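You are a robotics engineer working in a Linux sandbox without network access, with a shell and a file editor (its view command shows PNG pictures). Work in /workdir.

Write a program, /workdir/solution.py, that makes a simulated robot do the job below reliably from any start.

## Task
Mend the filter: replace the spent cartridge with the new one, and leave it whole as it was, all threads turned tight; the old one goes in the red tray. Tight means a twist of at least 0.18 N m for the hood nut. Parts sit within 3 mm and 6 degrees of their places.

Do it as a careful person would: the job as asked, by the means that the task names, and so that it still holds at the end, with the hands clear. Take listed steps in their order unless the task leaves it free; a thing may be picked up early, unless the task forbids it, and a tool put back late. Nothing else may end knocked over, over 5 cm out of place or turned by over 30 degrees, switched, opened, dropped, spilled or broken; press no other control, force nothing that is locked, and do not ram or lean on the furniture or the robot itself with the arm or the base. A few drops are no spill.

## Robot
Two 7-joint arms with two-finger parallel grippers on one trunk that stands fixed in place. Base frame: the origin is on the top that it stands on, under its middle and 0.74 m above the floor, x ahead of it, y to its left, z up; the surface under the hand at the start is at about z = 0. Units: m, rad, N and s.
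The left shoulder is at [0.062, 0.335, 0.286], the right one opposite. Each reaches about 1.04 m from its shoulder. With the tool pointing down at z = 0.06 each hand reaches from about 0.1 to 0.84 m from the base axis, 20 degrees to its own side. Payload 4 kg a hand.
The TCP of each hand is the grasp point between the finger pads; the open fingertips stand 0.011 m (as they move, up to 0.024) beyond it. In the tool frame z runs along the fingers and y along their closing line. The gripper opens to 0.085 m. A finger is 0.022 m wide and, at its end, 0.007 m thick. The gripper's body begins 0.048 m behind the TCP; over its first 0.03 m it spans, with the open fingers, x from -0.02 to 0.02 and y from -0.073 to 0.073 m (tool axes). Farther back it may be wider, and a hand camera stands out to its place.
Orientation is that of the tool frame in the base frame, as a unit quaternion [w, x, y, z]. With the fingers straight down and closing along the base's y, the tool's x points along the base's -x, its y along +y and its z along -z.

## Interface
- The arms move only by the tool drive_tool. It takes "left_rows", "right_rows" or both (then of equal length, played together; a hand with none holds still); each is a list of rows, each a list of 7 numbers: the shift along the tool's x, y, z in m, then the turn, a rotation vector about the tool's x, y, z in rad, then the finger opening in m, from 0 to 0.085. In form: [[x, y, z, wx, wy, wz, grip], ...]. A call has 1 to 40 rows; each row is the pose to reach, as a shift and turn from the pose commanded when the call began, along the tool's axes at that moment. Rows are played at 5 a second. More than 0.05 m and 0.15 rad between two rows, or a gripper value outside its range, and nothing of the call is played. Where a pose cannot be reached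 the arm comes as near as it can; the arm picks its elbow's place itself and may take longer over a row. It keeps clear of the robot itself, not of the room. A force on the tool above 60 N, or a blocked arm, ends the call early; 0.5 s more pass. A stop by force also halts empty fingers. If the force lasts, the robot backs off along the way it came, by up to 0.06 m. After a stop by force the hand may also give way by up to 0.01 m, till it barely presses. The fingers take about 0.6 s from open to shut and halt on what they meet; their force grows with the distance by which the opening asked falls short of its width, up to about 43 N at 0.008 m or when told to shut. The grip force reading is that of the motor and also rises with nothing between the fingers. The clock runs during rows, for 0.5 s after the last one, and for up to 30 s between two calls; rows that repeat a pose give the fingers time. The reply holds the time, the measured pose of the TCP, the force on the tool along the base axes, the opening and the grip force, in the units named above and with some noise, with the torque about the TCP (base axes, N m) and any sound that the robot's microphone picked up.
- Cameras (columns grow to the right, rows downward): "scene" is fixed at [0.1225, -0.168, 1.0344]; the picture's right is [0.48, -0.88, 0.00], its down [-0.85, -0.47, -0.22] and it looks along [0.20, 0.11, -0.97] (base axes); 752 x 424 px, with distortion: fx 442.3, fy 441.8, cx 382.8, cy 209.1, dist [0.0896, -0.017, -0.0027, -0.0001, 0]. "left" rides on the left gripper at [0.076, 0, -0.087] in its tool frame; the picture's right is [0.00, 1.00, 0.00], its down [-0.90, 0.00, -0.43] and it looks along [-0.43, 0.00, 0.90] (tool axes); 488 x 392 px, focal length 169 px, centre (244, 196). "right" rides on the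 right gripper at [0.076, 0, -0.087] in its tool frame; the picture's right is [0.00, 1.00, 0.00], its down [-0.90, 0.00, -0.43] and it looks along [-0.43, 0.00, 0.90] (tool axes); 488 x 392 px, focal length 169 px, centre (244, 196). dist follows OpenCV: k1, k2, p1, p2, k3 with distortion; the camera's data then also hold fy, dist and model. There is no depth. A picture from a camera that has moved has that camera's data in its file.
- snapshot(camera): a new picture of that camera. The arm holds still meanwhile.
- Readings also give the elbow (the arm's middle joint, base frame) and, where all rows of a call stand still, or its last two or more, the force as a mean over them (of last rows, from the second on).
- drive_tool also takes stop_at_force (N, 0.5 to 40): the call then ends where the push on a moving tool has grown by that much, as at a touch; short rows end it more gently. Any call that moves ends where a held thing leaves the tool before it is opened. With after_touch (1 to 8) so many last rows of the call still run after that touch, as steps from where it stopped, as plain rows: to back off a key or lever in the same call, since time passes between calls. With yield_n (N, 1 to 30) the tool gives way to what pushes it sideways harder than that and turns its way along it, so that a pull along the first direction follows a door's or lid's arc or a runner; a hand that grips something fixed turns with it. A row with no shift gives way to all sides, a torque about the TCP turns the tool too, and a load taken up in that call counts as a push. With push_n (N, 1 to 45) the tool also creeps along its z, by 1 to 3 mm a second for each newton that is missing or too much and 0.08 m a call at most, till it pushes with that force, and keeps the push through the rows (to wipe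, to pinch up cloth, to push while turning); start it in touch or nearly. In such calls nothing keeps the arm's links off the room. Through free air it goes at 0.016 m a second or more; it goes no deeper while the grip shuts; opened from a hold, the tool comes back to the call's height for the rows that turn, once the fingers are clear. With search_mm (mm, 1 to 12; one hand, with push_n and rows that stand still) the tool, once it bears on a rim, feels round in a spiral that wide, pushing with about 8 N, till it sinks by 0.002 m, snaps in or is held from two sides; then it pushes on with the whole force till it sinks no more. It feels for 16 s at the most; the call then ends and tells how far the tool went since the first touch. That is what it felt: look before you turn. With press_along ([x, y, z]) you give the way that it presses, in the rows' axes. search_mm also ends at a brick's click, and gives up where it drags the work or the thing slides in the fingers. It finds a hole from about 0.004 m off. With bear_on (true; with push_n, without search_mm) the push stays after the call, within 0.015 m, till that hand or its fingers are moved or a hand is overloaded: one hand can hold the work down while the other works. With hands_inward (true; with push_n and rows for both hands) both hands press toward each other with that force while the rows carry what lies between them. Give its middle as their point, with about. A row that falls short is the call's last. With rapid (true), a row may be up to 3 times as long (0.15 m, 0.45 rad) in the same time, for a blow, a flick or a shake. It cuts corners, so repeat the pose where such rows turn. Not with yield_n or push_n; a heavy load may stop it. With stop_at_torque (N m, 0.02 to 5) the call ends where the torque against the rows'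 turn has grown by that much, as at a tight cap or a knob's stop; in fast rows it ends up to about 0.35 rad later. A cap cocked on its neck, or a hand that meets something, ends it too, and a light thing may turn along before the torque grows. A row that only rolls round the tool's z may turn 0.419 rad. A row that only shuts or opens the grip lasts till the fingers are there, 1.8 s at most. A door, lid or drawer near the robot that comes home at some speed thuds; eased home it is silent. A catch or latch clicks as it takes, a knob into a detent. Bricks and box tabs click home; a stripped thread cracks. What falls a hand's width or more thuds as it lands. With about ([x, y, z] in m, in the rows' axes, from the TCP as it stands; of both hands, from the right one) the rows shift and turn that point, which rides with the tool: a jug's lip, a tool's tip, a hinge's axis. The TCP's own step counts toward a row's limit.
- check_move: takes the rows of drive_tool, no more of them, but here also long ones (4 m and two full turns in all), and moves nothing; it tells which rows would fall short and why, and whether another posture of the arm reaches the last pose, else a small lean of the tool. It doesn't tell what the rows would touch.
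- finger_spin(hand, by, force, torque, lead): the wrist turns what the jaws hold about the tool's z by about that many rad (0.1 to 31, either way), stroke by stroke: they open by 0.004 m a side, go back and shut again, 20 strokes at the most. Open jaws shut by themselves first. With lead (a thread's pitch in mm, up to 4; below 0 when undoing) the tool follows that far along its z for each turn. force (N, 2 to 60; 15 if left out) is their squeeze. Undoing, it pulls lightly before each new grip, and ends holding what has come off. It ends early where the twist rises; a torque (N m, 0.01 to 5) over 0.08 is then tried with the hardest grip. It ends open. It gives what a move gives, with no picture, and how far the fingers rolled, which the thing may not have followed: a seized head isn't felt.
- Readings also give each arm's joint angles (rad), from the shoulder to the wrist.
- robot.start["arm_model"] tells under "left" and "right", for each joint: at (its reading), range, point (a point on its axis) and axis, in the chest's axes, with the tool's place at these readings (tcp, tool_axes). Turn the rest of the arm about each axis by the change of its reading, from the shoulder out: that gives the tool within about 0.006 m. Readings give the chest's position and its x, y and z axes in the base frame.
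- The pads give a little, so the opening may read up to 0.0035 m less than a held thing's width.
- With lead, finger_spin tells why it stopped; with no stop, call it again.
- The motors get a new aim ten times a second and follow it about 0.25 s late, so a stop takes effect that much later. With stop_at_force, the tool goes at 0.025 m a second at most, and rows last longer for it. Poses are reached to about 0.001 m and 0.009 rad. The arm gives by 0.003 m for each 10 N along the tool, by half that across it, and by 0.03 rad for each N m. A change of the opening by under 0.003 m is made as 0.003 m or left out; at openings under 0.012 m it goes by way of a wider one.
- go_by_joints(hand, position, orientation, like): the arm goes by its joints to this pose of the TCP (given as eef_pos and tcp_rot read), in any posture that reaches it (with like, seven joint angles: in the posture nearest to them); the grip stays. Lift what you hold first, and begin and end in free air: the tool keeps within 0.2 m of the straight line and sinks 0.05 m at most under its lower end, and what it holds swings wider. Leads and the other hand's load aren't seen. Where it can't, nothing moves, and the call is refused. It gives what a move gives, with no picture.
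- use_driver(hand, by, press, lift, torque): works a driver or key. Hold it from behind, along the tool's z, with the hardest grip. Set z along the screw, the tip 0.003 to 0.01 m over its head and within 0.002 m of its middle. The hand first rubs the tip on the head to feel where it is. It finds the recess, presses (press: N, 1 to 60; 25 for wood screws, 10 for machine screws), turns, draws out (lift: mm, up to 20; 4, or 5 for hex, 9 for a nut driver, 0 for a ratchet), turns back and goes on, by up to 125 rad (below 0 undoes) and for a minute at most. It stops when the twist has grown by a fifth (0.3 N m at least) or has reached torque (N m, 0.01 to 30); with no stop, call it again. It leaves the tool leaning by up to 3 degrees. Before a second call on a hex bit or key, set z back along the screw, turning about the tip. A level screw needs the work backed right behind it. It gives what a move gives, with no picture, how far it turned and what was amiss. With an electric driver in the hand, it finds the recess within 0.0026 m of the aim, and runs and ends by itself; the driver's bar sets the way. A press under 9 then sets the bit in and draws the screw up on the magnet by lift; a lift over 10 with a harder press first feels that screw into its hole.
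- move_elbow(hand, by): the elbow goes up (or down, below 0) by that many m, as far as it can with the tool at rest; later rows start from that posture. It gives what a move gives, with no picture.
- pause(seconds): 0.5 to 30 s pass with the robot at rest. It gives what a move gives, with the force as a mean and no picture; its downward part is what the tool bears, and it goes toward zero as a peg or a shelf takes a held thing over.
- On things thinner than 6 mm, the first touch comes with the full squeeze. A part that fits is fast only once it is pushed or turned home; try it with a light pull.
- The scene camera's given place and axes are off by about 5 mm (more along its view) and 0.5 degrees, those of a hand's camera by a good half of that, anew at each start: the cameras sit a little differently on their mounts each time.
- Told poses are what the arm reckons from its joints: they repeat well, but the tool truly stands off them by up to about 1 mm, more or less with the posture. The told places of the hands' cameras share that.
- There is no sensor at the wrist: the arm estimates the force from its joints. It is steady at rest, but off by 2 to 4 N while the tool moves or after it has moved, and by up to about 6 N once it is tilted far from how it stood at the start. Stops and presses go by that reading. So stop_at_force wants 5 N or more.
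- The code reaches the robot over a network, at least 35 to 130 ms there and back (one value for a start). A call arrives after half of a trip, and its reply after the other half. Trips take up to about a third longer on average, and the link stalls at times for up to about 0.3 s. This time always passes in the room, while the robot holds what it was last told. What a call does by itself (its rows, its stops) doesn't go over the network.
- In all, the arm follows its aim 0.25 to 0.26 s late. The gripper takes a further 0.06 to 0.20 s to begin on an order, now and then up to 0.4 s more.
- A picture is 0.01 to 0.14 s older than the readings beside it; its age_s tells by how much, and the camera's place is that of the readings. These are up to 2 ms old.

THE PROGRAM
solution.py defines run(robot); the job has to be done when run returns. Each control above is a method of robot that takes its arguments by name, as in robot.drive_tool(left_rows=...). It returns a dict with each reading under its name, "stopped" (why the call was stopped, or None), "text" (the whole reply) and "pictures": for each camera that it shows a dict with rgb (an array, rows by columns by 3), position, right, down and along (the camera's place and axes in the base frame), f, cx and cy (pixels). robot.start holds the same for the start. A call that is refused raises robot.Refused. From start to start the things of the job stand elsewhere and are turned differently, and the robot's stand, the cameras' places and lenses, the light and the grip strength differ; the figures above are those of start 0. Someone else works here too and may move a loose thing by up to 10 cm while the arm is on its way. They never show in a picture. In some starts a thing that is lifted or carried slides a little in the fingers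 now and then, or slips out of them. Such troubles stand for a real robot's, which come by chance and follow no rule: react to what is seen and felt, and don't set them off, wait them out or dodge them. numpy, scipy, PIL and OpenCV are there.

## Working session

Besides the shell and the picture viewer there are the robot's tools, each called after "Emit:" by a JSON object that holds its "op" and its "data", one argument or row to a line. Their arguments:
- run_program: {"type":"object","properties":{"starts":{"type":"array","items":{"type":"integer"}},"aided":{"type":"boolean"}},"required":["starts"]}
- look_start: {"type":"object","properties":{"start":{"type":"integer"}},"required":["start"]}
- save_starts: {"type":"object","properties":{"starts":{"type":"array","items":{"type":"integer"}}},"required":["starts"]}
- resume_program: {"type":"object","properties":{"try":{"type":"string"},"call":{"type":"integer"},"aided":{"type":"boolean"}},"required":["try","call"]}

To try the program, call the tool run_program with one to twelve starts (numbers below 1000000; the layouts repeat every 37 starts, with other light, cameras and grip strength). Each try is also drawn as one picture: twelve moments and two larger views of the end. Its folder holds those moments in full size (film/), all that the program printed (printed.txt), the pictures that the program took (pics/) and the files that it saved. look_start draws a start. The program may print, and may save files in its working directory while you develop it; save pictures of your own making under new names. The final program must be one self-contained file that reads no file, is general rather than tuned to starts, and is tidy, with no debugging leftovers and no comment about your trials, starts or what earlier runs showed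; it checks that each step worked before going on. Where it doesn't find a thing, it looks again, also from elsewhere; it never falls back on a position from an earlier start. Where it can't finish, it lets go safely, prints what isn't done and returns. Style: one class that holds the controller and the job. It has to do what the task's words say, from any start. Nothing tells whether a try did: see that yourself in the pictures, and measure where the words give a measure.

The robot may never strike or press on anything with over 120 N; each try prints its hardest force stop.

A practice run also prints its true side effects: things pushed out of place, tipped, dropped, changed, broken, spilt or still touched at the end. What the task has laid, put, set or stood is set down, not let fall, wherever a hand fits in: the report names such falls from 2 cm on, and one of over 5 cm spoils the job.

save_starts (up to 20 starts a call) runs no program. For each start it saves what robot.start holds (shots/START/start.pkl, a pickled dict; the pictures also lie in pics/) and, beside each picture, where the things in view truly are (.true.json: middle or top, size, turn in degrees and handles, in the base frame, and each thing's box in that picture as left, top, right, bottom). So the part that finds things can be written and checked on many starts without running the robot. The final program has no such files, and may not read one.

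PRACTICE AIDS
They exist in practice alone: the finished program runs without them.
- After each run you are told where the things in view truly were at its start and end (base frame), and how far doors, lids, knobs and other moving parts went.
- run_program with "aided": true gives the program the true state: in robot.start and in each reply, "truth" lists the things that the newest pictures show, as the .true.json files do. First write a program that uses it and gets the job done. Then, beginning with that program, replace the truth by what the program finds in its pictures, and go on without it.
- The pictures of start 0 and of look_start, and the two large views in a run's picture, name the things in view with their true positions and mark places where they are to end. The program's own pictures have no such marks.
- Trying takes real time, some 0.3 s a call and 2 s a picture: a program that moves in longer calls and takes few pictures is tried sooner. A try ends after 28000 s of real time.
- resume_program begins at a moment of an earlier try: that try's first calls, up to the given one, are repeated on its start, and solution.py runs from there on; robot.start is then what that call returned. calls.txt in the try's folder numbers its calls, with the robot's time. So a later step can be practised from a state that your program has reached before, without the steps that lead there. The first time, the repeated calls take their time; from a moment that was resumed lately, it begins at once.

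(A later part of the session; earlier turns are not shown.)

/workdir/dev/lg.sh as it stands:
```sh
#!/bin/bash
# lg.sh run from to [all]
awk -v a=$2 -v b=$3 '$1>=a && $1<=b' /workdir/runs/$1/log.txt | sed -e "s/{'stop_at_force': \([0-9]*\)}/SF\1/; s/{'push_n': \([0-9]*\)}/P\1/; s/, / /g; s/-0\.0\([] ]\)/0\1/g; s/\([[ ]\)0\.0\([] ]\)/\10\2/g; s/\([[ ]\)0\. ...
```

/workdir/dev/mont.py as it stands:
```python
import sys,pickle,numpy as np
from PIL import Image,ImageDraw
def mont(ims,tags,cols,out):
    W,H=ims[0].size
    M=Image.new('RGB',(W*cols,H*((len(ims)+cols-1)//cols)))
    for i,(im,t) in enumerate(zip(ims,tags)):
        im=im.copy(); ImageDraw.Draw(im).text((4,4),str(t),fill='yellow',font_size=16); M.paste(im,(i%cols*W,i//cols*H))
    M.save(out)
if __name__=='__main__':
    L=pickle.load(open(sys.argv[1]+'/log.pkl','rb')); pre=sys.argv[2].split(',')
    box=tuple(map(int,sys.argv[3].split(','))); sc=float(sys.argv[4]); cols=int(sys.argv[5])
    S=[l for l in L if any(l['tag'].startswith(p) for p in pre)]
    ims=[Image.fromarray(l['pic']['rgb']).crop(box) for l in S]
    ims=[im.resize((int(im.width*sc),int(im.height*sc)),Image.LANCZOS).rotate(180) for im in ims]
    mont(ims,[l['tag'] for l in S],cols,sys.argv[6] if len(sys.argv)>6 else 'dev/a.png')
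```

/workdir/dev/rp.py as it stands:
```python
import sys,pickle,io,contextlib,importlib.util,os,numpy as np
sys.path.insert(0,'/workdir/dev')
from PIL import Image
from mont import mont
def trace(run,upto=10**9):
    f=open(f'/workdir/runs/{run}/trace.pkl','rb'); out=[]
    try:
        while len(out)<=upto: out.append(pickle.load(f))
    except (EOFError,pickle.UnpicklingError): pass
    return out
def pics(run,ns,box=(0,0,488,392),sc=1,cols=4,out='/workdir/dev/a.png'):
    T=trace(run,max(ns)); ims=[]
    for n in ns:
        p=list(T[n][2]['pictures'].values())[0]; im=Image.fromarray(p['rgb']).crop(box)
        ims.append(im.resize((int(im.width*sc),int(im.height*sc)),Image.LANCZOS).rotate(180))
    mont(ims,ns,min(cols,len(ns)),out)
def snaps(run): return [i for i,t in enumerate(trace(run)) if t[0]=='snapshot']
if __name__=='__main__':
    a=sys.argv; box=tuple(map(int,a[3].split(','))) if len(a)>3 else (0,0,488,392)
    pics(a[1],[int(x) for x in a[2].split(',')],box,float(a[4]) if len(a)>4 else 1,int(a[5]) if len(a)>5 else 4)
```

Emit:
{"op": "run_program", "data": {
  "starts": [1,2,3,7,9,11,12,13,18,21,29,30],
  "aided": true
}}

```text
start 1: the program ran to its end; ended at 656 s after 383 calls; force stops 0; side effects: none; picture: runs/019_start1/film.png
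truly, at the start (base frame, m): filter tub middle [0.276, -0.043, 0.033], turned -100.0 degrees; new cartridge middle [0.244, -0.188, 0.028], turned -177.0 degrees; fan hood middle [0.276, -0.043, 0.066], turned -100.0 degrees; hood nut middle [0.286, 0.015, 0.072], turned -100.0 degrees; hood nut middle [0.266, -0.1, 0.072], turned -100.0 degrees; red tray top [0.288, 0.148, 0.004], turned -18.0 degrees; fume filter leaflet middle [0.614, 0.05, 0.133], turned -87.0 degrees; extruder cover middle [0.39, -0.395, 0.007], turned -84.0 degrees; scrap tray middle [0.288, 0.148, 0.013], turned -18.0 degrees; extruder body middle [0.38, -0.495, 0.011], turned -98.0 degrees; tension lever middle [0.27, -0.429, 0.007], turned -80.0 degrees
truly, at the end (base frame, m): filter tub middle [0.263, -0.057, 0.033], turned -82.0 degrees; new cartridge middle [0.414, -0.15, 0.028], turned -152.0 degrees; fan hood middle [0.117, -0.153, 0.02], turned -82.0 degrees; hood nut middle [0.179, -0.058, 0.021], turned 68.0 degrees; hood nut middle [0.36, -0.046, 0.021], turned 107.0 degrees; spent cartridge middle [0.291, 0.15, 0.032], turned -18.0 degrees; fume filter leaflet middle [0.614, 0.05, 0.133], turned -87.0 degrees; extruder cover middle [0.39, -0.395, 0.007], turned -84.0 degrees; tension lever middle [0.27, -0.429, 0.007], turned -80.0 degrees; scrap tray middle [0.288, 0.148, 0.013], turned -18.0 degrees; pivot bush middle [0.28, -0.52, 0.008], turned -90.0 degrees; extruder body middle [0.38, -0.495, 0.011], turned -98.0 degrees; idler bearing middle [0.28, -0.74, 0.004], turned -90.0 degrees; feed knob middle [0.355, -0.73, 0.007], turned 90.0 degrees; drive gear middle [0.28, -0.8, 0.007], turned 90.0 degrees; cap screw middle [0.395, -0.8, 0.022], turned 90.0 degrees
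While trying to put the new cartridge in: the new cartridge isn't seen where it should be
While trying to put the new cartridge in: the tub doesn't stay where it is
While trying to put the new cartridge in: the tub doesn't stay where it is
While trying to put the new cartridge in: the tub doesn't stay where it is
While trying to put the new cartridge in: the tub doesn't stay where it is
Not done: put the new cartridge in; put the hood on; put the first nut on; tighten the first nut; put the second nut on; tighten the second nut; set the filter straight; check the result

start 2: the program ran to its end; ended at 739 s after 398 calls; force stops 0; side effects: ff fresh is still touched; picture: runs/019_start2/film.png
truly, at the start (base frame, m): filter tub middle [0.343, -0.03, 0.033], turned -35.0 degrees; new cartridge middle [0.288, -0.183, 0.028], turned 171.0 degrees; fan hood middle [0.343, -0.03, 0.066], turned -35.0 degrees; hood nut middle [0.296, 0.003, 0.072], turned -35.0 degrees; hood nut middle [0.391, -0.063, 0.072], turned -35.0 degrees; red tray top [0.274, 0.157, 0.004], turned -106.0 degrees; fume filter leaflet middle [0.542, 0.056, 0.133], turned -91.0 degrees; scrap tray middle [0.274, 0.157, 0.013], turned -106.0 degrees; extruder cover middle [0.34, -0.445, 0.007], turned -84.0 degrees; extruder body middle [0.33, -0.545, 0.011], turned -98.0 degrees; tension lever middle [0.22, -0.479, 0.007], turned -80.0 degrees
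truly, at the end (base frame, m): filter tub middle [0.344, -0.039, 0.033], turned -26.0 degrees; new cartridge middle [0.017, 0.203, 0.207], turned -91.0 degrees; fan hood middle [0.105, 0.147, 0.02], turned 94.0 degrees; hood nut middle [0.21, -0.073, 0.021], turned -179.0 degrees; hood nut middle [0.225, 0.014, 0.021], turned 166.0 degrees; spent cartridge middle [0.277, 0.162, 0.032], turned -13.0 degrees; red tray top [0.274, 0.157, 0.004], turned -106.0 degrees; scrap tray middle [0.274, 0.157, 0.013], turned -106.0 degrees
While trying to put the new cartridge in: the tub doesn't stay where it is
While trying to put the new cartridge in: the tub doesn't stay where it is
While trying to put the new cartridge in: the tub doesn't stay where it is
While trying to put the new cartridge in: the tub doesn't stay where it is
While trying to put the new cartridge in: the tub doesn't stay where it is
While letting go: the arm doesn't get to where it should
Not done: put the new cartridge in; put the hood on; put the first nut on; tighten the first nut; put the second nut on; tighten the second nut; set the filter straight; check the result

start 3: the program ran to its end; ended at 594 s after 324 calls; force stops 0; side effects: none; picture: runs/019_start3/film.png
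truly, at the start (base frame, m): filter tub middle [0.3, 0.004, 0.033], turned -116.0 degrees; new cartridge middle [0.425, -0.162, 0.028], turned 88.0 degrees; fan hood middle [0.3, 0.004, 0.066], turned -116.0 degrees; hood nut middle [0.326, 0.056, 0.072], turned -116.0 degrees; hood nut middle [0.275, -0.048, 0.072], turned -116.0 degrees; red tray top [0.39, 0.21, 0.004], turned -64.0 degrees; scrap tray middle [0.39, 0.21, 0.013], turned -64.0 degrees; fume filter leaflet middle [0.596, 0.038, 0.133], turned -94.0 degrees; extruder cover middle [0.39, -0.395, 0.007], turned -84.0 degrees; tension lever middle [0.27, -0.429, 0.007], turned -80.0 degrees; extruder body middle [0.38, -0.495, 0.011], turned -98.0 degrees
truly, at the end (base frame, m): filter tub middle [0.29, 0.003, 0.033], turned -103.0 degrees; new cartridge middle [0.425, -0.162, 0.028], turned 88.0 degrees; fan hood middle [0.244, -0.163, 0.02], turned -73.0 degrees; hood nut middle [0.208, 0.042, 0.021], turned 51.0 degrees; hood nut middle [0.179, -0.028, 0.021], turned 49.0 degrees; spent cartridge middle [0.288, -0.007, 0.065], turned -103.0 degrees; red tray top [0.39, 0.21, 0.004], turned -64.0 degrees; pivot bush middle [0.28, -0.52, 0.008], turned -90.0 degrees; extruder body middle [0.38, -0.495, 0.011], turned -98.0 degrees; tension lever middle [0.27, -0.429, 0.007], turned -80.0 degrees; extruder cover middle [0.39, -0.395, 0.007], turned -84.0 degrees; extruder leaflet middle [0.609, -0.63, 0.133], turned -90.0 degrees; feed knob middle [0.355, -0.73, 0.007], turned 90.0 degrees; idler bearing middle [0.28, -0.74, 0.004], turned -90.0 degrees
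While trying to put the spent cartridge in the tray: the spent cartridge slipped out of the fingers
While trying to put the spent cartridge in the tray: the spent cartridge isn't to be found
While trying to put the spent cartridge in the tray: the spent cartridge isn't to be found
While trying to put the spent cartridge in the tray: the spent cartridge isn't to be found
While trying to put the spent cartridge in the tray: the spent cartridge isn't to be found
Not done: put the spent cartridge in the tray; put the new cartridge in; put the hood on; put the first nut on; tighten the first nut; put the second nut on; tighten the second nut; set the filter straight; check the result

start 7: the program ran to its end; ended at 597 s after 348 calls; force stops 0; side effects: none; picture: runs/019_start7/film.png
truly, at the start (base frame, m): filter tub middle [0.493, 0.383, 0.033], turned -113.0 degrees; new cartridge middle [0.599, 0.311, 0.028], turned 9.0 degrees; fan hood middle [0.493, 0.383, 0.066], turned -113.0 degrees; hood nut middle [0.515, 0.436, 0.072], turned -113.0 degrees; hood nut middle [0.47, 0.329, 0.072], turned -113.0 degrees; red tray top [0.723, 0.468, 0.004], turned -146.0 degrees; extruder cover middle [0.35, 0.081, 0.007], turned -129.0 degrees; extruder body middle [0.272, 0.018, 0.011], turned -143.0 degrees; tension lever middle [0.241, 0.142, 0.007], turned -125.0 degrees; pivot bush middle [0.184, 0.071, 0.008], turned -135.0 degrees; extruder leaflet middle [0.338, -0.24, 0.133], turned -135.0 degrees; scrap tray middle [0.723, 0.468, 0.013], turned -146.0 degrees; fume filter leaflet middle [0.733, 0.149, 0.133], turned -138.0 degrees
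truly, at the end (base frame, m): filter tub middle [0.49, 0.395, 0.033], turned -101.0 degrees; new cartridge middle [0.589, 0.388, 0.027], turned -53.0 degrees; fan hood middle [0.447, 0.231, 0.02], turned 170.0 degrees; hood nut middle [0.404, 0.423, 0.021], turned 96.0 degrees; hood nut middle [0.681, 0.384, 0.021], turned 102.0 degrees; spent cartridge middle [0.726, 0.469, 0.032], turned -56.0 degrees; red tray top [0.723, 0.468, 0.004], turned -146.0 degrees; fume filter leaflet middle [0.733, 0.149, 0.133], turned -138.0 degrees; extruder cover middle [0.35, 0.081, 0.007], turned -129.0 degrees; extruder leaflet middle [0.338, -0.24, 0.133], turned -135.0 degrees; tension lever middle [0.241, 0.142, 0.007], turned -125.0 degrees; extruder body middle [0.272, 0.018, 0.011], turned -143.0 degrees; hex screwdriver middle [0.008, -0.265, 0.076], turned -135.0 degrees; feed knob middle [0.088, -0.131, 0.007], turned 45.0 degrees; pivot bush middle [0.184, 0.071, 0.008], turned -135.0 degrees; cap screw middle [0.043, -0.233, 0.022], turned 45.0 degrees
While trying to take the second nut off: the nut isn't seen where it was put
While trying to put the new cartridge in: the tub doesn't stay where it is
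While trying to put the new cartridge in: the tub doesn't stay where it is
While trying to put the new cartridge in: the new cartridge slipped out of the fingers
While trying to put the new cartridge in: the new cartridge isn't to be found
While trying to put the new cartridge in: the new cartridge isn't to be found
Not done: put the new cartridge in; put the hood on; put the first nut on; tighten the first nut; put the second nut on; tighten the second nut; set the filter straight; check the result

start 9: the program ran to its end; ended at 402 s after 194 calls; force stops 0; side effects: ff spent is still touched; picture: runs/019_start9/film.png
truly, at the start (base frame, m): filter tub middle [0.55, 0.532, 0.033], turned -163.0 degrees; new cartridge middle [0.526, 0.287, 0.028], turned -44.0 degrees; fan hood middle [0.55, 0.532, 0.066], turned -163.0 degrees; hood nut middle [0.605, 0.549, 0.072], turned -163.0 degrees; hood nut middle [0.494, 0.515, 0.072], turned -163.0 degrees; red tray top [0.745, 0.673, 0.004], turned -125.0 degrees; extruder body middle [0.343, 0.088, 0.011], turned -143.0 degrees; extruder cover middle [0.421, 0.152, 0.007], turned -129.0 degrees; extruder leaflet middle [0.409, -0.169, 0.133], turned -135.0 degrees; pivot bush middle [0.255, 0.141, 0.008], turned -135.0 degrees; tension lever middle [0.312, 0.213, 0.007], turned -125.0 degrees; feed knob middle [0.159, -0.06, 0.007], turned 45.0 degrees
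truly, at the end (base frame, m): filter tub middle [0.555, 0.534, 0.033], turned -162.0 degrees; new cartridge middle [0.526, 0.287, 0.028], turned -44.0 degrees; fan hood middle [0.395, 0.475, 0.02], turned -162.0 degrees; hood nut middle [0.571, 0.433, 0.021], turned -17.0 degrees; hood nut middle [0.521, 0.63, 0.021], turned 15.0 degrees; spent cartridge middle [0.403, 0.621, 0.1], turned -150.0 degrees; red tray top [0.745, 0.673, 0.004], turned -125.0 degrees; hex screwdriver middle [0.079, -0.194, 0.076], turned -135.0 degrees; extruder leaflet middle [0.409, -0.169, 0.133], turned -135.0 degrees; feed knob middle [0.159, -0.06, 0.007], turned 45.0 degrees; scrap tray middle [0.745, 0.673, 0.013], turned -125.0 degrees; idler bearing middle [0.099, -0.014, 0.004], turned -135.0 degrees; drive gear middle [0.057, -0.057, 0.007], turned 45.0 degrees; extruder body middle [0.343, 0.088, 0.011], turned -143.0 degrees; pressure spring middle [0.018, -0.117, 0.009], turned -135.0 degrees; spring rest middle [0.018, -0.117, 0.003], turned -135.0 degrees
While trying to put the spent cartridge in the tray: the spent cartridge didn't come to stand where it should
While trying to put the spent cartridge in the tray: the spent cartridge didn't come to stand where it should
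While trying to put the spent cartridge in the tray: the spent cartridge didn't come to stand where it should
While trying to put the spent cartridge in the tray: the spent cartridge didn't come to stand where it should
While trying to put the spent cartridge in the tray: the spent cartridge didn't come to stand where it should
While letting go: the spent cartridge isn't seen where it should be
Not done: put the spent cartridge in the tray; put the new cartridge in; put the hood on; put the first nut on; tighten the first nut; put the second nut on; tighten the second nut; set the filter straight; check the result

start 11: the program ran to its end; ended at 637 s after 375 calls; force stops 0; side effects: none; picture: runs/019_start11/film.png
truly, at the start (base frame, m): filter tub middle [0.473, 0.049, 0.033], turned -9.0 degrees; new cartridge middle [0.46, -0.075, 0.028], turned -36.0 degrees; fan hood middle [0.473, 0.049, 0.066], turned -9.0 degrees; hood nut middle [0.416, 0.058, 0.072], turned -9.0 degrees; hood nut middle [0.531, 0.04, 0.072], turned -9.0 degrees; red tray top [0.179, 0.076, 0.004], turned 26.0 degrees; fume filter leaflet middle [0.536, 0.273, 0.133], turned -5.0 degrees; scrap tray middle [0.179, 0.076, 0.013], turned 26.0 degrees
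truly, at the end (base frame, m): filter tub middle [0.481, 0.041, 0.033], turned 6.0 degrees; new cartridge middle [0.476, 0.141, 0.027], turned 1.0 degrees; fan hood middle [0.316, -0.03, 0.02], turned 36.0 degrees; hood nut middle [0.557, -0.055, 0.021], turned 158.0 degrees; hood nut middle [0.587, 0.026, 0.021], turned 166.0 degrees; spent cartridge middle [0.177, 0.073, 0.032], turned 116.0 degrees; red tray top [0.179, 0.076, 0.004], turned 26.0 degrees; fume filter leaflet middle [0.536, 0.273, 0.133], turned -5.0 degrees; tension lever middle [0.829, -0.03, 0.007], turned 10.0 degrees; extruder cover middle [0.795, 0.09, 0.007], turned 6.0 degrees; pivot bush middle [0.92, -0.02, 0.008], turned 0.0 degrees; scrap tray middle [0.179, 0.076, 0.013], turned 26.0 degrees
While trying to take the first nut off: the nut slipped out of the fingers
While trying to put the new cartridge in: the tub doesn't stay where it is
While trying to put the new cartridge in: the tub doesn't stay where it is
While trying to put the new cartridge in: the tub doesn't stay where it is
While trying to put the new cartridge in: the new cartridge slipped out of the fingers
While trying to put the new cartridge in: the new cartridge isn't to be found
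Not done: put the new cartridge in; put the hood on; put the first nut on; tighten the first nut; put the second nut on; tighten the second nut; set the filter straight; check the result

start 12: the program ran to its end; ended at 394 s after 191 calls; force stops 0; side effects: none; picture: runs/019_start12/film.png
truly, at the start (base frame, m): filter tub middle [0.192, -0.136, 0.033], turned -117.0 degrees; new cartridge middle [0.216, 0.023, 0.028], turned 114.0 degrees; fan hood middle [0.192, -0.136, 0.066], turned -117.0 degrees; hood nut middle [0.219, -0.084, 0.072], turned -117.0 degrees; hood nut middle [0.165, -0.187, 0.072], turned -117.0 degrees; red tray top [0.188, 0.186, 0.004], turned -115.0 degrees; fume filter leaflet middle [0.448, -0.143, 0.133], turned -94.0 degrees; scrap tray middle [0.188, 0.186, 0.013], turned -115.0 degrees; extruder cover middle [0.24, -0.445, 0.007], turned -84.0 degrees; extruder body middle [0.23, -0.545, 0.011], turned -98.0 degrees
truly, at the end (base frame, m): filter tub middle [0.185, -0.14, 0.033], turned -110.0 degrees; new cartridge middle [0.216, 0.023, 0.028], turned 114.0 degrees; fan hood middle [-0.116, -0.142, 0.02], turned -110.0 degrees; hood nut middle [0.079, -0.155, 0.021], turned 58.0 degrees; hood nut middle [-0.006, -0.172, 0.021], turned 63.0 degrees; spent cartridge middle [0.187, -0.142, 0.036], turned -110.0 degrees; red tray top [0.188, 0.186, 0.004], turned -115.0 degrees; extruder body middle [0.23, -0.545, 0.011], turned -98.0 degrees; extruder leaflet middle [0.459, -0.68, 0.133], turned -90.0 degrees; extruder cover middle [0.24, -0.445, 0.007], turned -84.0 degrees; pivot bush middle [0.13, -0.57, 0.008], turned -90.0 degrees; tension lever middle [0.12, -0.479, 0.007],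 turned -80.0 degrees; feed knob middle [0.205, -0.78, 0.007], turned 90.0 degrees
While trying to put the spent cartridge in the tray: the arm doesn't get to where it should
While trying to put the spent cartridge in the tray: the arm doesn't get to where it should
While trying to put the spent cartridge in the tray: the arm doesn't get to where it should
While trying to put the spent cartridge in the tray: the arm doesn't get to where it should
While trying to put the spent cartridge in the tray: the arm doesn't get to where it should
Not done: put the spent cartridge in the tray; put the new cartridge in; put the hood on; put the first nut on; tighten the first nut; put the second nut on; tighten the second nut; set the filter straight; check the result

start 13: the program ran to its end; ended at 712 s after 412 calls; force stops 0; side effects: ff fresh is still touched; picture: runs/019_start13/film.png
truly, at the start (base frame, m): filter tub middle [0.266, -0.066, 0.033], turned -111.0 degrees; new cartridge middle [0.166, -0.212, 0.028], turned -156.0 degrees; fan hood middle [0.266, -0.066, 0.066], turned -111.0 degrees; hood nut middle [0.287, -0.012, 0.072], turned -111.0 degrees; hood nut middle [0.245, -0.12, 0.072], turned -111.0 degrees; red tray top [0.252, 0.217, 0.004], turned -89.0 degrees; fume filter leaflet middle [0.506, 0.025, 0.133], turned -91.0 degrees; extruder cover middle [0.29, -0.395, 0.007], turned -84.0 degrees; extruder body middle [0.28, -0.495, 0.011], turned -98.0 degrees; extruder leaflet middle [0.509, -0.63, 0.133], turned -90.0 degrees; scrap tray middle [0.252, 0.217, 0.013], turned -89.0 degrees; tension lever middle [0.17, -0.429, 0.007], turned -80.0 degrees
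truly, at the end (base frame, m): filter tub middle [0.26, -0.067, 0.033], turned -101.0 degrees; new cartridge middle [0.26, -0.069, 0.207], turned -154.0 degrees; fan hood middle [-0.001, -0.172, 0.02], turned -102.0 degrees; hood nut middle [0.174, -0.031, 0.021], turned 40.0 degrees; hood nut middle [0.148, -0.103, 0.021], turned 75.0 degrees; spent cartridge middle [0.254, 0.216, 0.032], turned -90.0 degrees; red tray top [0.252, 0.217, 0.004], turned -89.0 degrees; fume filter leaflet middle [0.506, 0.025, 0.133], turned -91.0 degrees; extruder body middle [0.28, -0.495, 0.011], turned -98.0 degrees; scrap tray middle [0.252, 0.217, 0.013], turned -89.0 degrees; extruder leaflet middle [0.509, -0.63, 0.133], turned -90.0 degrees; tension lever middle [0.17, -0.429, 0.007], turned -80.0 degrees; extruder cover middle [0.29, -0.395, 0.007], turned -84.0 degrees; feed knob middle [0.255, -0.73, 0.007], turned 90.0 degrees; idler bearing middle [0.18, -0.74, 0.004], turned -90.0 degrees; cap screw middle [0.295, -0.8, 0.022], turned 90.0 degrees
While trying to put the new cartridge in: the tub doesn't stay where it is
While trying to put the new cartridge in: the tub doesn't stay where it is
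While trying to put the new cartridge in: the tub doesn't stay where it is
While trying to put the new cartridge in: the tub doesn't stay where it is
While trying to put the new cartridge in: the tub doesn't stay where it is
While letting go: there is no free spot for the new cartridge
Not done: put the new cartridge in; put the hood on; put the first nut on; tighten the first nut; put the second nut on; tighten the second nut; set the filter straight; check the result

start 18: the program ran to its end; ended at 704 s after 404 calls; force stops 0; side effects: ff fresh is still touched; picture: runs/019_start18/film.png
truly, at the start (base frame, m): filter tub middle [0.226, -0.017, 0.033], turned -115.0 degrees; new cartridge middle [0.28, -0.198, 0.028], turned -26.0 degrees; fan hood middle [0.226, -0.017, 0.066], turned -115.0 degrees; hood nut middle [0.25, 0.036, 0.072], turned -115.0 degrees; hood nut middle [0.201, -0.069, 0.072], turned -115.0 degrees; red tray top [0.194, 0.241, 0.004], turned -103.0 degrees; fume filter leaflet middle [0.487, 0.037, 0.133], turned -81.0 degrees; scrap tray middle [0.194, 0.241, 0.013], turned -103.0 degrees; extruder cover middle [0.29, -0.395, 0.007], turned -84.0 degrees
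truly, at the end (base frame, m): filter tub middle [0.224, -0.021, 0.033], turned -101.0 degrees; new cartridge middle [0.225, -0.019, 0.206], turned -28.0 degrees; fan hood middle [0.02, 0.169, 0.02], turned -71.0 degrees; hood nut middle [0.154, 0.078, 0.021], turned 83.0 degrees; hood nut middle [0.265, 0.104, 0.021], turned 96.0 degrees; spent cartridge middle [0.197, 0.244, 0.032], turned -99.0 degrees; red tray top [0.194, 0.241, 0.004], turned -103.0 degrees; fume filter leaflet middle [0.487, 0.037, 0.133], turned -81.0 degrees; scrap tray middle [0.194, 0.241, 0.013], turned -103.0 degrees; extruder cover middle [0.29, -0.395, 0.007], turned -84.0 degrees
While trying to take the first nut off: the nut isn't seen where it was put
While trying to put the new cartridge in: the tub doesn't stay where it is
While trying to put the new cartridge in: the tub doesn't stay where it is
While trying to put the new cartridge in: the tub doesn't stay where it is
While trying to put the new cartridge in: the tub doesn't stay where it is
While trying to put the new cartridge in: the tub doesn't stay where it is
While letting go: there is no free spot for the new cartridge
Not done: put the new cartridge in; put the hood on; put the first nut on; tighten the first nut; put the second nut on; tighten the second nut; set the filter straight; check the result

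start 21: the program ran to its end; ended at 688 s after 407 calls; force stops 0; side effects: none; picture: runs/019_start21/film.png
truly, at the start (base frame, m): filter tub middle [0.365, -0.089, 0.033], turned -111.0 degrees; new cartridge middle [0.177, -0.134, 0.028], turned 121.0 degrees; fan hood middle [0.365, -0.089, 0.066], turned -111.0 degrees; hood nut middle [0.386, -0.035, 0.072], turned -111.0 degrees; hood nut middle [0.344, -0.143, 0.072], turned -111.0 degrees; red tray top [0.396, 0.093, 0.004], turned -57.0 degrees; extruder cover middle [0.39, -0.495, 0.007], turned -84.0 degrees; fume filter leaflet middle [0.613, -0.091, 0.133], turned -92.0 degrees; tension lever middle [0.27, -0.529, 0.007], turned -80.0 degrees; scrap tray middle [0.396, 0.093, 0.013], turned -57.0 degrees; extruder body middle [0.38, -0.595, 0.011], turned -98.0 degrees; pivot bush middle [0.28, -0.62, 0.008], turned -90.0 degrees
truly, at the end (base frame, m): filter tub middle [0.367, -0.085, 0.033], turned -103.0 degrees; new cartridge middle [0.218, -0.237, 0.028], turned -173.0 degrees; fan hood middle [0.242, 0.059, 0.02], turned -42.0 degrees; hood nut middle [0.278, -0.046, 0.021], turned 50.0 degrees; hood nut middle [0.328, -0.211, 0.021], turned 40.0 degrees; spent cartridge middle [0.399, 0.088, 0.032], turned -146.0 degrees; red tray top [0.396, 0.093, 0.004], turned -57.0 degrees; tension lever middle [0.27, -0.529, 0.007], turned -80.0 degrees; extruder cover middle [0.39, -0.495, 0.007], turned -84.0 degrees; extruder body middle [0.38, -0.595, 0.011], turned -98.0 degrees; pivot bush middle [0.28, -0.62, 0.008], turned -90.0 degrees; scrap tray middle [0.396, 0.093, 0.013], turned -57.0 degrees; fume filter leaflet middle [0.613, -0.091, 0.133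], turned -92.0 degrees
While trying to put the new cartridge in: the tub doesn't stay where it is
While trying to put the new cartridge in: the tub doesn't stay where it is
While trying to put the new cartridge in: the tub doesn't stay where it is
While trying to put the new cartridge in: the tub doesn't stay where it is
While trying to put the new cartridge in: the tub doesn't stay where it is
Not done: put the new cartridge in; put the hood on; put the first nut on; tighten the first nut; put the second nut on; tighten the second nut; set the filter straight; check the result

start 29: the program ran to its end; ended at 647 s after 407 calls; force stops 0; side effects: none; picture: runs/019_start29/film.png
truly, at the start (base frame, m): filter tub middle [0.545, 0.429, 0.033], turned -122.0 degrees; new cartridge middle [0.4, 0.363, 0.028], turned -82.0 degrees; fan hood middle [0.545, 0.429, 0.066], turned -122.0 degrees; hood nut middle [0.576, 0.478, 0.072], turned -122.0 degrees; hood nut middle [0.514, 0.38, 0.072], turned -122.0 degrees; red tray top [0.756, 0.563, 0.004], turned -131.0 degrees; extruder cover middle [0.35, 0.081, 0.007], turned -129.0 degrees; extruder body middle [0.272, 0.018, 0.011], turned -143.0 degrees; tension lever middle [0.241, 0.142, 0.007], turned -125.0 degrees; pivot bush middle [0.184, 0.071, 0.008], turned -135.0 degrees; extruder leaflet middle [0.338, -0.24, 0.133], turned -135.0 degrees; scrap tray middle [0.756, 0.563, 0.013], turned -131.0 degrees; fume filter leaflet middle [0.728, 0.187, 0.133], turned -126.0 degrees; feed knob middle [0.088, -0.131, 0.007], turned 45.0 degrees
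truly, at the end (base frame, m): filter tub middle [0.542, 0.428, 0.033], turned -115.0 degrees; new cartridge middle [0.35, 0.459, 0.028], turned -79.0 degrees; fan hood middle [0.584, 0.6, 0.02], turned -145.0 degrees; hood nut middle [0.46, 0.473, 0.021], turned 67.0 degrees; hood nut middle [0.483, 0.543, 0.021], turned 88.0 degrees; spent cartridge middle [0.742, 0.56, 0.032], turned -40.0 degrees; extruder cover middle [0.35, 0.081, 0.007], turned -129.0 degrees; extruder body middle [0.272, 0.018, 0.011], turned -143.0 degrees; tension lever middle [0.241, 0.142, 0.007], turned -125.0 degrees; pivot bush middle [0.184, 0.071, 0.008], turned -135.0 degrees; extruder leaflet middle [0.338, -0.24, 0.133], turned -135.0 degrees; fume filter leaflet middle [0.728, 0.187, 0.133], turned -126.0 degrees; feed knob middle [0.088, -0.131, 0.007], turned 45.0 degrees; scrap tray middle [0.756, 0.563, 0.013], turned -131.0 degrees
While trying to put the new cartridge in: the tub doesn't stay where it is
While trying to put the new cartridge in: the tub doesn't stay where it is
While trying to put the new cartridge in: the tub doesn't stay where it is
While trying to put the new cartridge in: the tub doesn't stay where it is
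While trying to put the new cartridge in: the tub doesn't stay where it is
Not done: put the new cartridge in; put the hood on; put the first nut on; tighten the first nut; put the second nut on; tighten the second nut; set the filter straight; check the result

start 30: the program ran to its end; ended at 417 s after 214 calls; force stops 0; side effects: none; picture: runs/019_start30/film.png
truly, at the start (base frame, m): filter tub middle [0.64, 0.449, 0.033], turned -114.0 degrees; new cartridge middle [0.603, 0.291, 0.028], turned -98.0 degrees; fan hood middle [0.64, 0.449, 0.066], turned -114.0 degrees; hood nut middle [0.664, 0.502, 0.072], turned -114.0 degrees; hood nut middle [0.617, 0.396, 0.072], turned -114.0 degrees; red tray top [0.786, 0.578, 0.004], turned -118.0 degrees; extruder body middle [0.308, 0.053, 0.011], turned -143.0 degrees; extruder leaflet middle [0.374, -0.204, 0.133], turned -135.0 degrees; extruder cover middle [0.385, 0.117, 0.007], turned -129.0 degrees; pivot bush middle [0.219, 0.106, 0.008], turned -135.0 degrees; tension lever middle [0.277, 0.178, 0.007], turned -125.0 degrees; feed knob middle [0.124, -0.095, 0.007], turned 45.0 degrees
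truly, at the end (base frame, m): filter tub middle [0.631, 0.444, 0.033], turned -102.0 degrees; new cartridge middle [0.603, 0.291, 0.028], turned -98.0 degrees; fan hood middle [0.677, 0.549, 0.02], turned 159.0 degrees; hood nut middle [0.553, 0.493, 0.021], turned 88.0 degrees; hood nut middle [0.521, 0.425, 0.021], turned 87.0 degrees; spent cartridge middle [0.514, 0.601, 0.028], turned -54.0 degrees; red tray top [0.801, 0.579, 0.004], turned -114.0 degrees; extruder body middle [0.308, 0.053, 0.011], turned -143.0 degrees; extruder leaflet middle [0.374, -0.204, 0.133], turned -135.0 degrees; scrap tray middle [0.801, 0.579, 0.013], turned -114.0 degrees; extruder cover middle [0.385, 0.117, 0.007], turned -129.0 degrees; pivot bush middle [0.219, 0.106, 0.008], turned -135.0 degrees; tension lever middle [0.277, 0.178, 0.007], turned -125.0 degrees; feed knob middle [0.124, -0.095, 0.007], turned 45.0 degrees
While trying to take the hood off: the hood slipped out of the fingers
While trying to put the spent cartridge in the tray: the spent cartridge didn't come to stand where it should
While trying to put the spent cartridge in the tray: the spent cartridge didn't come to stand where it should
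While trying to put the spent cartridge in the tray: the spent cartridge didn't come to stand where it should
While trying to put the spent cartridge in the tray: the spent cartridge didn't come to stand where it should
While trying to put the spent cartridge in the tray: the spent cartridge didn't come to stand where it should
Not done: put the spent cartridge in the tray; put the new cartridge in; put the hood on; put the first nut on; tighten the first nut; put the second nut on; tighten the second nut; set the filter straight; check the result
```

```bash
cd /workdir; for s in 21 ; do grep -E "STEP|TROUBLE" runs/019_start$s/log.txt | cut -c1-150; done; n=$(grep -m1 "doesn't stay" runs/019_start21/log.txt | cut -d' ' -f1); W=170 dev/lg.sh 019_start21 $((n-16)) $n all
```

```text
0 0.0 STEP find the parts @0/0
11 35.1 STEP take the first nut off @93/18
75 178.0 STEP take the second nut off @291/23
138 316.6 STEP take the hood off @485/27
154 343.4 STEP put the spent cartridge in the tray @520/28
170 368.3 STEP put the new cartridge in @554/29
225 446.4 TROUBLE the tub doesn't stay where it is ['put_on', 'hover'] @664/37
268 502.1 TROUBLE the tub doesn't stay where it is ['put_on', 'hover'] @751/43
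311 558.0 TROUBLE the tub doesn't stay where it is ['put_on', 'hover'] @849/50
354 614.4 TROUBLE the tub doesn't stay where it is ['put_on', 'hover'] @939/57
397 670.5 TROUBLE the tub doesn't stay where it is ['put_on', 'hover'] @1016/64
209 428.1 . l 7 [-.0441 .0011 -.0004 .0022 -.0157 .7085 .042] -> [.3669 -.0849 .2398] w .0499 g 38.0 F [.7 1.2 .9] T -.34 j7 .37 @634/34
211 428.1 spot .2 True [.97 .94] tub [367.3 -84.6 33.0] -102.9 tilt0.0 f0.70 ERR [.3 .4 0] yaw -103.0 tilt 0 @638/35
212 431.2 . l 7 [.0332 -.0294 .0001 .0053 .013 -.7127 .042] -> [.4103 -.0943 .2396] w .0499 g 38.1 F [-.6 1.6 .2] T -.07 j7 -.222 @641/35
213 432.8 . l 5 [-.0013 0 .0971 -.0005 -.0001 -.0002 .042] -> [.4096 -.0939 .1422] w .0499 g 38.2 F [-.1 .2 -.1] T -.15 j7 -.145 @643/35
214 432.8 gauge | held new c [412.6 -94.6 109.2] -103.1 tilt0.2 f0.98 ERR [.6 .4 -.8] yaw -103.0 tilt 1 @644/35
214 432.8 spot 0 False [.4] tub [367.3 -84.6 33.0] -102.9 tilt0.0 f0.70 ERR [.3 .4 0] yaw -103.0 tilt 0 @644/35
214 432.8 spot .14 False [.36] tub [367.3 -84.6 33.0] -102.9 tilt0.0 f0.70 ERR [.3 .4 0] yaw -103.0 tilt 0 @644/36
215 435.3 . l 6 [.0008 -.0002 -.0976 -.0029 -.0011 .002 .042] -> [.4093 -.0939 .2404] w .0499 g 38.0 F [.2 1.6 -.9] T -.18 j7 -.223 @646/36
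216 437.3 . l 7 [-.0438 .0012 -.0004 -.0027 -.0125 .7104 .042] -> [.367 -.0854 .2403] w .0499 g 37.8 F [-1.0 .6 1.0] T -.16 j7 .38 @649/36
218 437.3 spot .2 True [.97 .93] tub [367.2 -84.4 33.0] -103.0 tilt0.0 f0.69 ERR [.2 .6 0] yaw -103.0 tilt 0 @651/36
219 440.3 . l 7 [.0333 -.0297 -.0002 .0061 .0123 -.7106 .042] -> [.4107 -.0947 .2397] w .0499 g 37.7 F [-.2 1.2 .9] T -.11 j7 -.223 @654/36
220 441.9 . l 5 [-.0013 0 .0973 -.0004 .0009 -.0009 .042] -> [.41 -.094 .1427] w .0499 g 37.8 F [-.6 -.2 .8] T -.21 j7 -.148 @655/36
221 441.9 gauge | held new c [412.7 -95.0 110.0] -102.8 tilt0.3 f0.98 ERR [-.3 0 0] yaw -103.0 tilt 1 @656/36
221 441.9 spot 0 False [.41] tub [367.2 -84.4 33.0] -103.0 tilt0.0 f0.69 ERR [.2 .6 0] yaw -103.0 tilt 0 @657/36
221 441.9 spot .14 False [.37] tub [367.2 -84.4 33.0] -103.0 tilt0.0 f0.69 ERR [.2 .6 0] yaw -103.0 tilt 0 @657/37
222 444.4 . l 6 [.001 -.0002 -.0969 -.0051 -.0007 -.0018 .042] -> [.4102 -.0944 .2402] w .0499 g 38.2 F [-.8 .4 -1.0] T -.26 j7 -.227 @660/37
223 446.4 . l 7 [-.0444 .0004 -.0004 .0001 -.0143 .7154 .042] -> [.3662 -.0845 .2393] w .0499 g 37.9 F [.1 -.5 .9] T -.14 j7 .375 @661/37
225 446.4 spot .2 True [.97 .93] tub [367.5 -84.6 33.0] -102.7 tilt0.0 f0.70 ERR [.5 .4 0] yaw -103.0 tilt 0 @664/37
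225 446.4 TROUBLE the tub doesn't stay where it is ['put_on' 'hover'] @664/37
```

```bash
cd /workdir; for s in 1 2 3 7 9 11 12 13 18 29 30; do echo == $s; grep -E "TROUBLE" runs/019_start$s/log.txt | grep -v "tub doesn't stay" | cut -c1-150 | head -3; done; for s in 3 7 11 30; do for n in $(grep "slipped" runs/019_start$s/log.txt | cut -d' ' -f1); do echo "-- $s"; W=330 dev/lg.sh 019_start$s $((n-1)) $n all | grep -v TROUBLE; done; done
```

```text
== 1
184 378.0 TROUBLE the new cartridge isn't seen where it should be ['put_on', 'pick', 'grasp', 'reach_for', 'gauge', 'gauge'] @577/31
== 2
== 3
162 340.8 TROUBLE the spent cartridge slipped out of the fingers ['discard', 'pick', 'move', 'drive'] @517/29
206 410.2 TROUBLE the spent cartridge isn't to be found ['discard', 'pick', 'grasp', 'hover', 'seek'] @612/36
234 455.3 TROUBLE the spent cartridge isn't to be found ['discard', 'pick', 'grasp', 'hover', 'seek'] @663/40
== 7
137 303.2 TROUBLE the nut isn't seen where it was put ['put_aside', 'park'] @516/29
277 477.4 TROUBLE the new cartridge slipped out of the fingers ['put_on', 'hover', 'travel', 'move', 'drive'] @780/47
312 533.4 TROUBLE the new cartridge isn't to be found ['put_on', 'pick', 'grasp', 'orient', 'hover', 'seek'] @858/53
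== 9
167 353.9 TROUBLE the spent cartridge didn't come to stand where it should ['discard', 'set_down'] @556/30
173 363.9 TROUBLE the spent cartridge didn't come to stand where it should ['discard', 'set_down'] @570/31
179 374.7 TROUBLE the spent cartridge didn't come to stand where it should ['discard', 'set_down'] @585/31
== 11
67 157.7 TROUBLE the nut slipped out of the fingers ['put_aside', 'park', 'travel', 'move', 'drive'] @254/23
339 576.6 TROUBLE the new cartridge slipped out of the fingers ['put_on', 'hover', 'travel', 'move', 'drive'] @864/55
374 635.5 TROUBLE the new cartridge isn't to be found ['put_on', 'pick', 'grasp', 'orient', 'hover', 'seek'] @930/61
== 12
170 375.5 TROUBLE the arm doesn't get to where it should ['discard', 'pick', 'choose_arm', 'stow', 'travel', 'move'] @552/32
175 379.9 TROUBLE the arm doesn't get to where it should ['discard', 'pick', 'choose_arm', 'stow', 'travel', 'move'] @560/32
180 384.2 TROUBLE the arm doesn't get to where it should ['discard', 'pick', 'choose_arm', 'stow', 'travel', 'move'] @568/32
== 13
== 18
74 171.9 TROUBLE the nut isn't seen where it was put ['put_aside', 'park'] @287/22
== 29
== 30
144 311.0 TROUBLE the hood slipped out of the fingers ['put_aside', 'park', 'travel', 'move', 'drive'] @489/27
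167 341.9 TROUBLE the spent cartridge didn't come to stand where it should ['discard', 'set_down'] @533/29
173 352.1 TROUBLE the spent cartridge didn't come to stand where it should ['discard', 'set_down'] @547/29
-- 3
161 338.5 gauge tub [288.8 2.1 33.0] -102.6 tilt0.0 f0.79 ERR [-1.2 -.9 0] yaw -103.0 tilt 0 @514/29
162 340.8 . l 8 [-.0001 0 -.0729 0 0 0 .042] -> [.2895 .0027 .1427] w .0413 g 0 F [.5 -.3 -2.2] T -.02 j7 -.367 STOP 8: the held thing left the tool;  @517/29
-- 7
276 475.2 spot .2 True [.94 .96] tub [489.9 396.7 33.0] -100.8 tilt0.0 f0.62 ERR [-.1 1.7 0] yaw -101.0 tilt 0 @778/47
277 477.4 . l 4 [.0428 .0137 0 -.0073 .0135 .3249 .042] -> [.5337 .3883 .2396] w .0403 g .2 F [-.6 -.1 -.4] T -.09 j7 .452 heard: thud STOP 4: the held thing left the tool;  @780/47
-- 11
66 154.0 . r 5 [.0001 0 -.0381 0 0 0 .021] -> [.5379 .0334 .1594] w .0259 g 18.6 F [-1.1 -1.2 0] T -.14 j7 1.834 @249/23
67 157.7 . r 20 [-.0731 -.0029 -.0001 -.0085 .0004 2.6195 .021] -> [.5918 .0244 .1588] w .0212 g .1 F [-1.1 .1 .5] T -.06 j7 .127 heard: thud STOP 15: the held thing left the tool;  @254/23
-- 11
338 573.9 spot .2 True [.97 .9 ] tub [481.4 41.1 33.0] 4.6 tilt0.0 f0.78 ERR [.4 .1 0] yaw 6.0 tilt 0 @861/55
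339 576.6 . r 8 [.0428 -.0367 0 .0055 .0138 -.9247 .042] -> [.4765 .0862 .2402] w .0412 g 0 F [-1.3 -.4 -.5] T .01 j7 .572 heard: thud STOP 8: the held thing left the tool;  @864/55
-- 30
143 308.3 . l 7 [0 .0001 -.0676 0 0 0 .054] -> [.6312 .4453 .1395] w .0619 g 38.7 F [.9 .7 -1.7] T -.01 j7 -.766 @485/26
144 311.0 . l 9 [.1761 -.0358 -.0001 .0019 -.004 1.0465 .054] -> [.6309 .6251 .1391] w .0544 g .8 F [.4 -1.4 .3] T .1 j7 .379 STOP 9: the held thing left the tool;  @489/27
```

```bash
cd /workdir; cat > dev/mp.py <<'E'
"""mp.py box scale cols run:n run:n ..."""
import sys; sys.path.insert(0,'/workdir/dev')
from rp import *
box=tuple(map(int,sys.argv[1].split(','))); sc=float(sys.argv[2]); ims=[]; names=[]
for a in sys.argv[4:]:
    run,n=a.split(':'); n=int(n); T=trace(run,n+12)
    n=next(i for i in range(n,len(T)) if T[i][0]=='snapshot' and T[i][1]['camera']!='scene')
    im=Image.fromarray(list(T[n][2]['pictures'].values())[0]['rgb']).crop(box)
    ims.append(im.resize((int(im.width*sc),int(im.height*sc)),Image.LANCZOS).rotate(180)); names.append(run[4:]+':%d'%n)
mont(ims,names,min(int(sys.argv[3]),len(ims)),'/workdir/dev/a.png')
E
python dev/mp.py 104,80,384,310 1.4 4 019_start3:163 019_start7:279 019_start11:68 019_start11:341 019_start30:145 019_start21:214 019_start7:137 019_start18:74 019_start1:184 019_start9:164 019_start30:164 019_start7:286
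```

```text
(no output)
```

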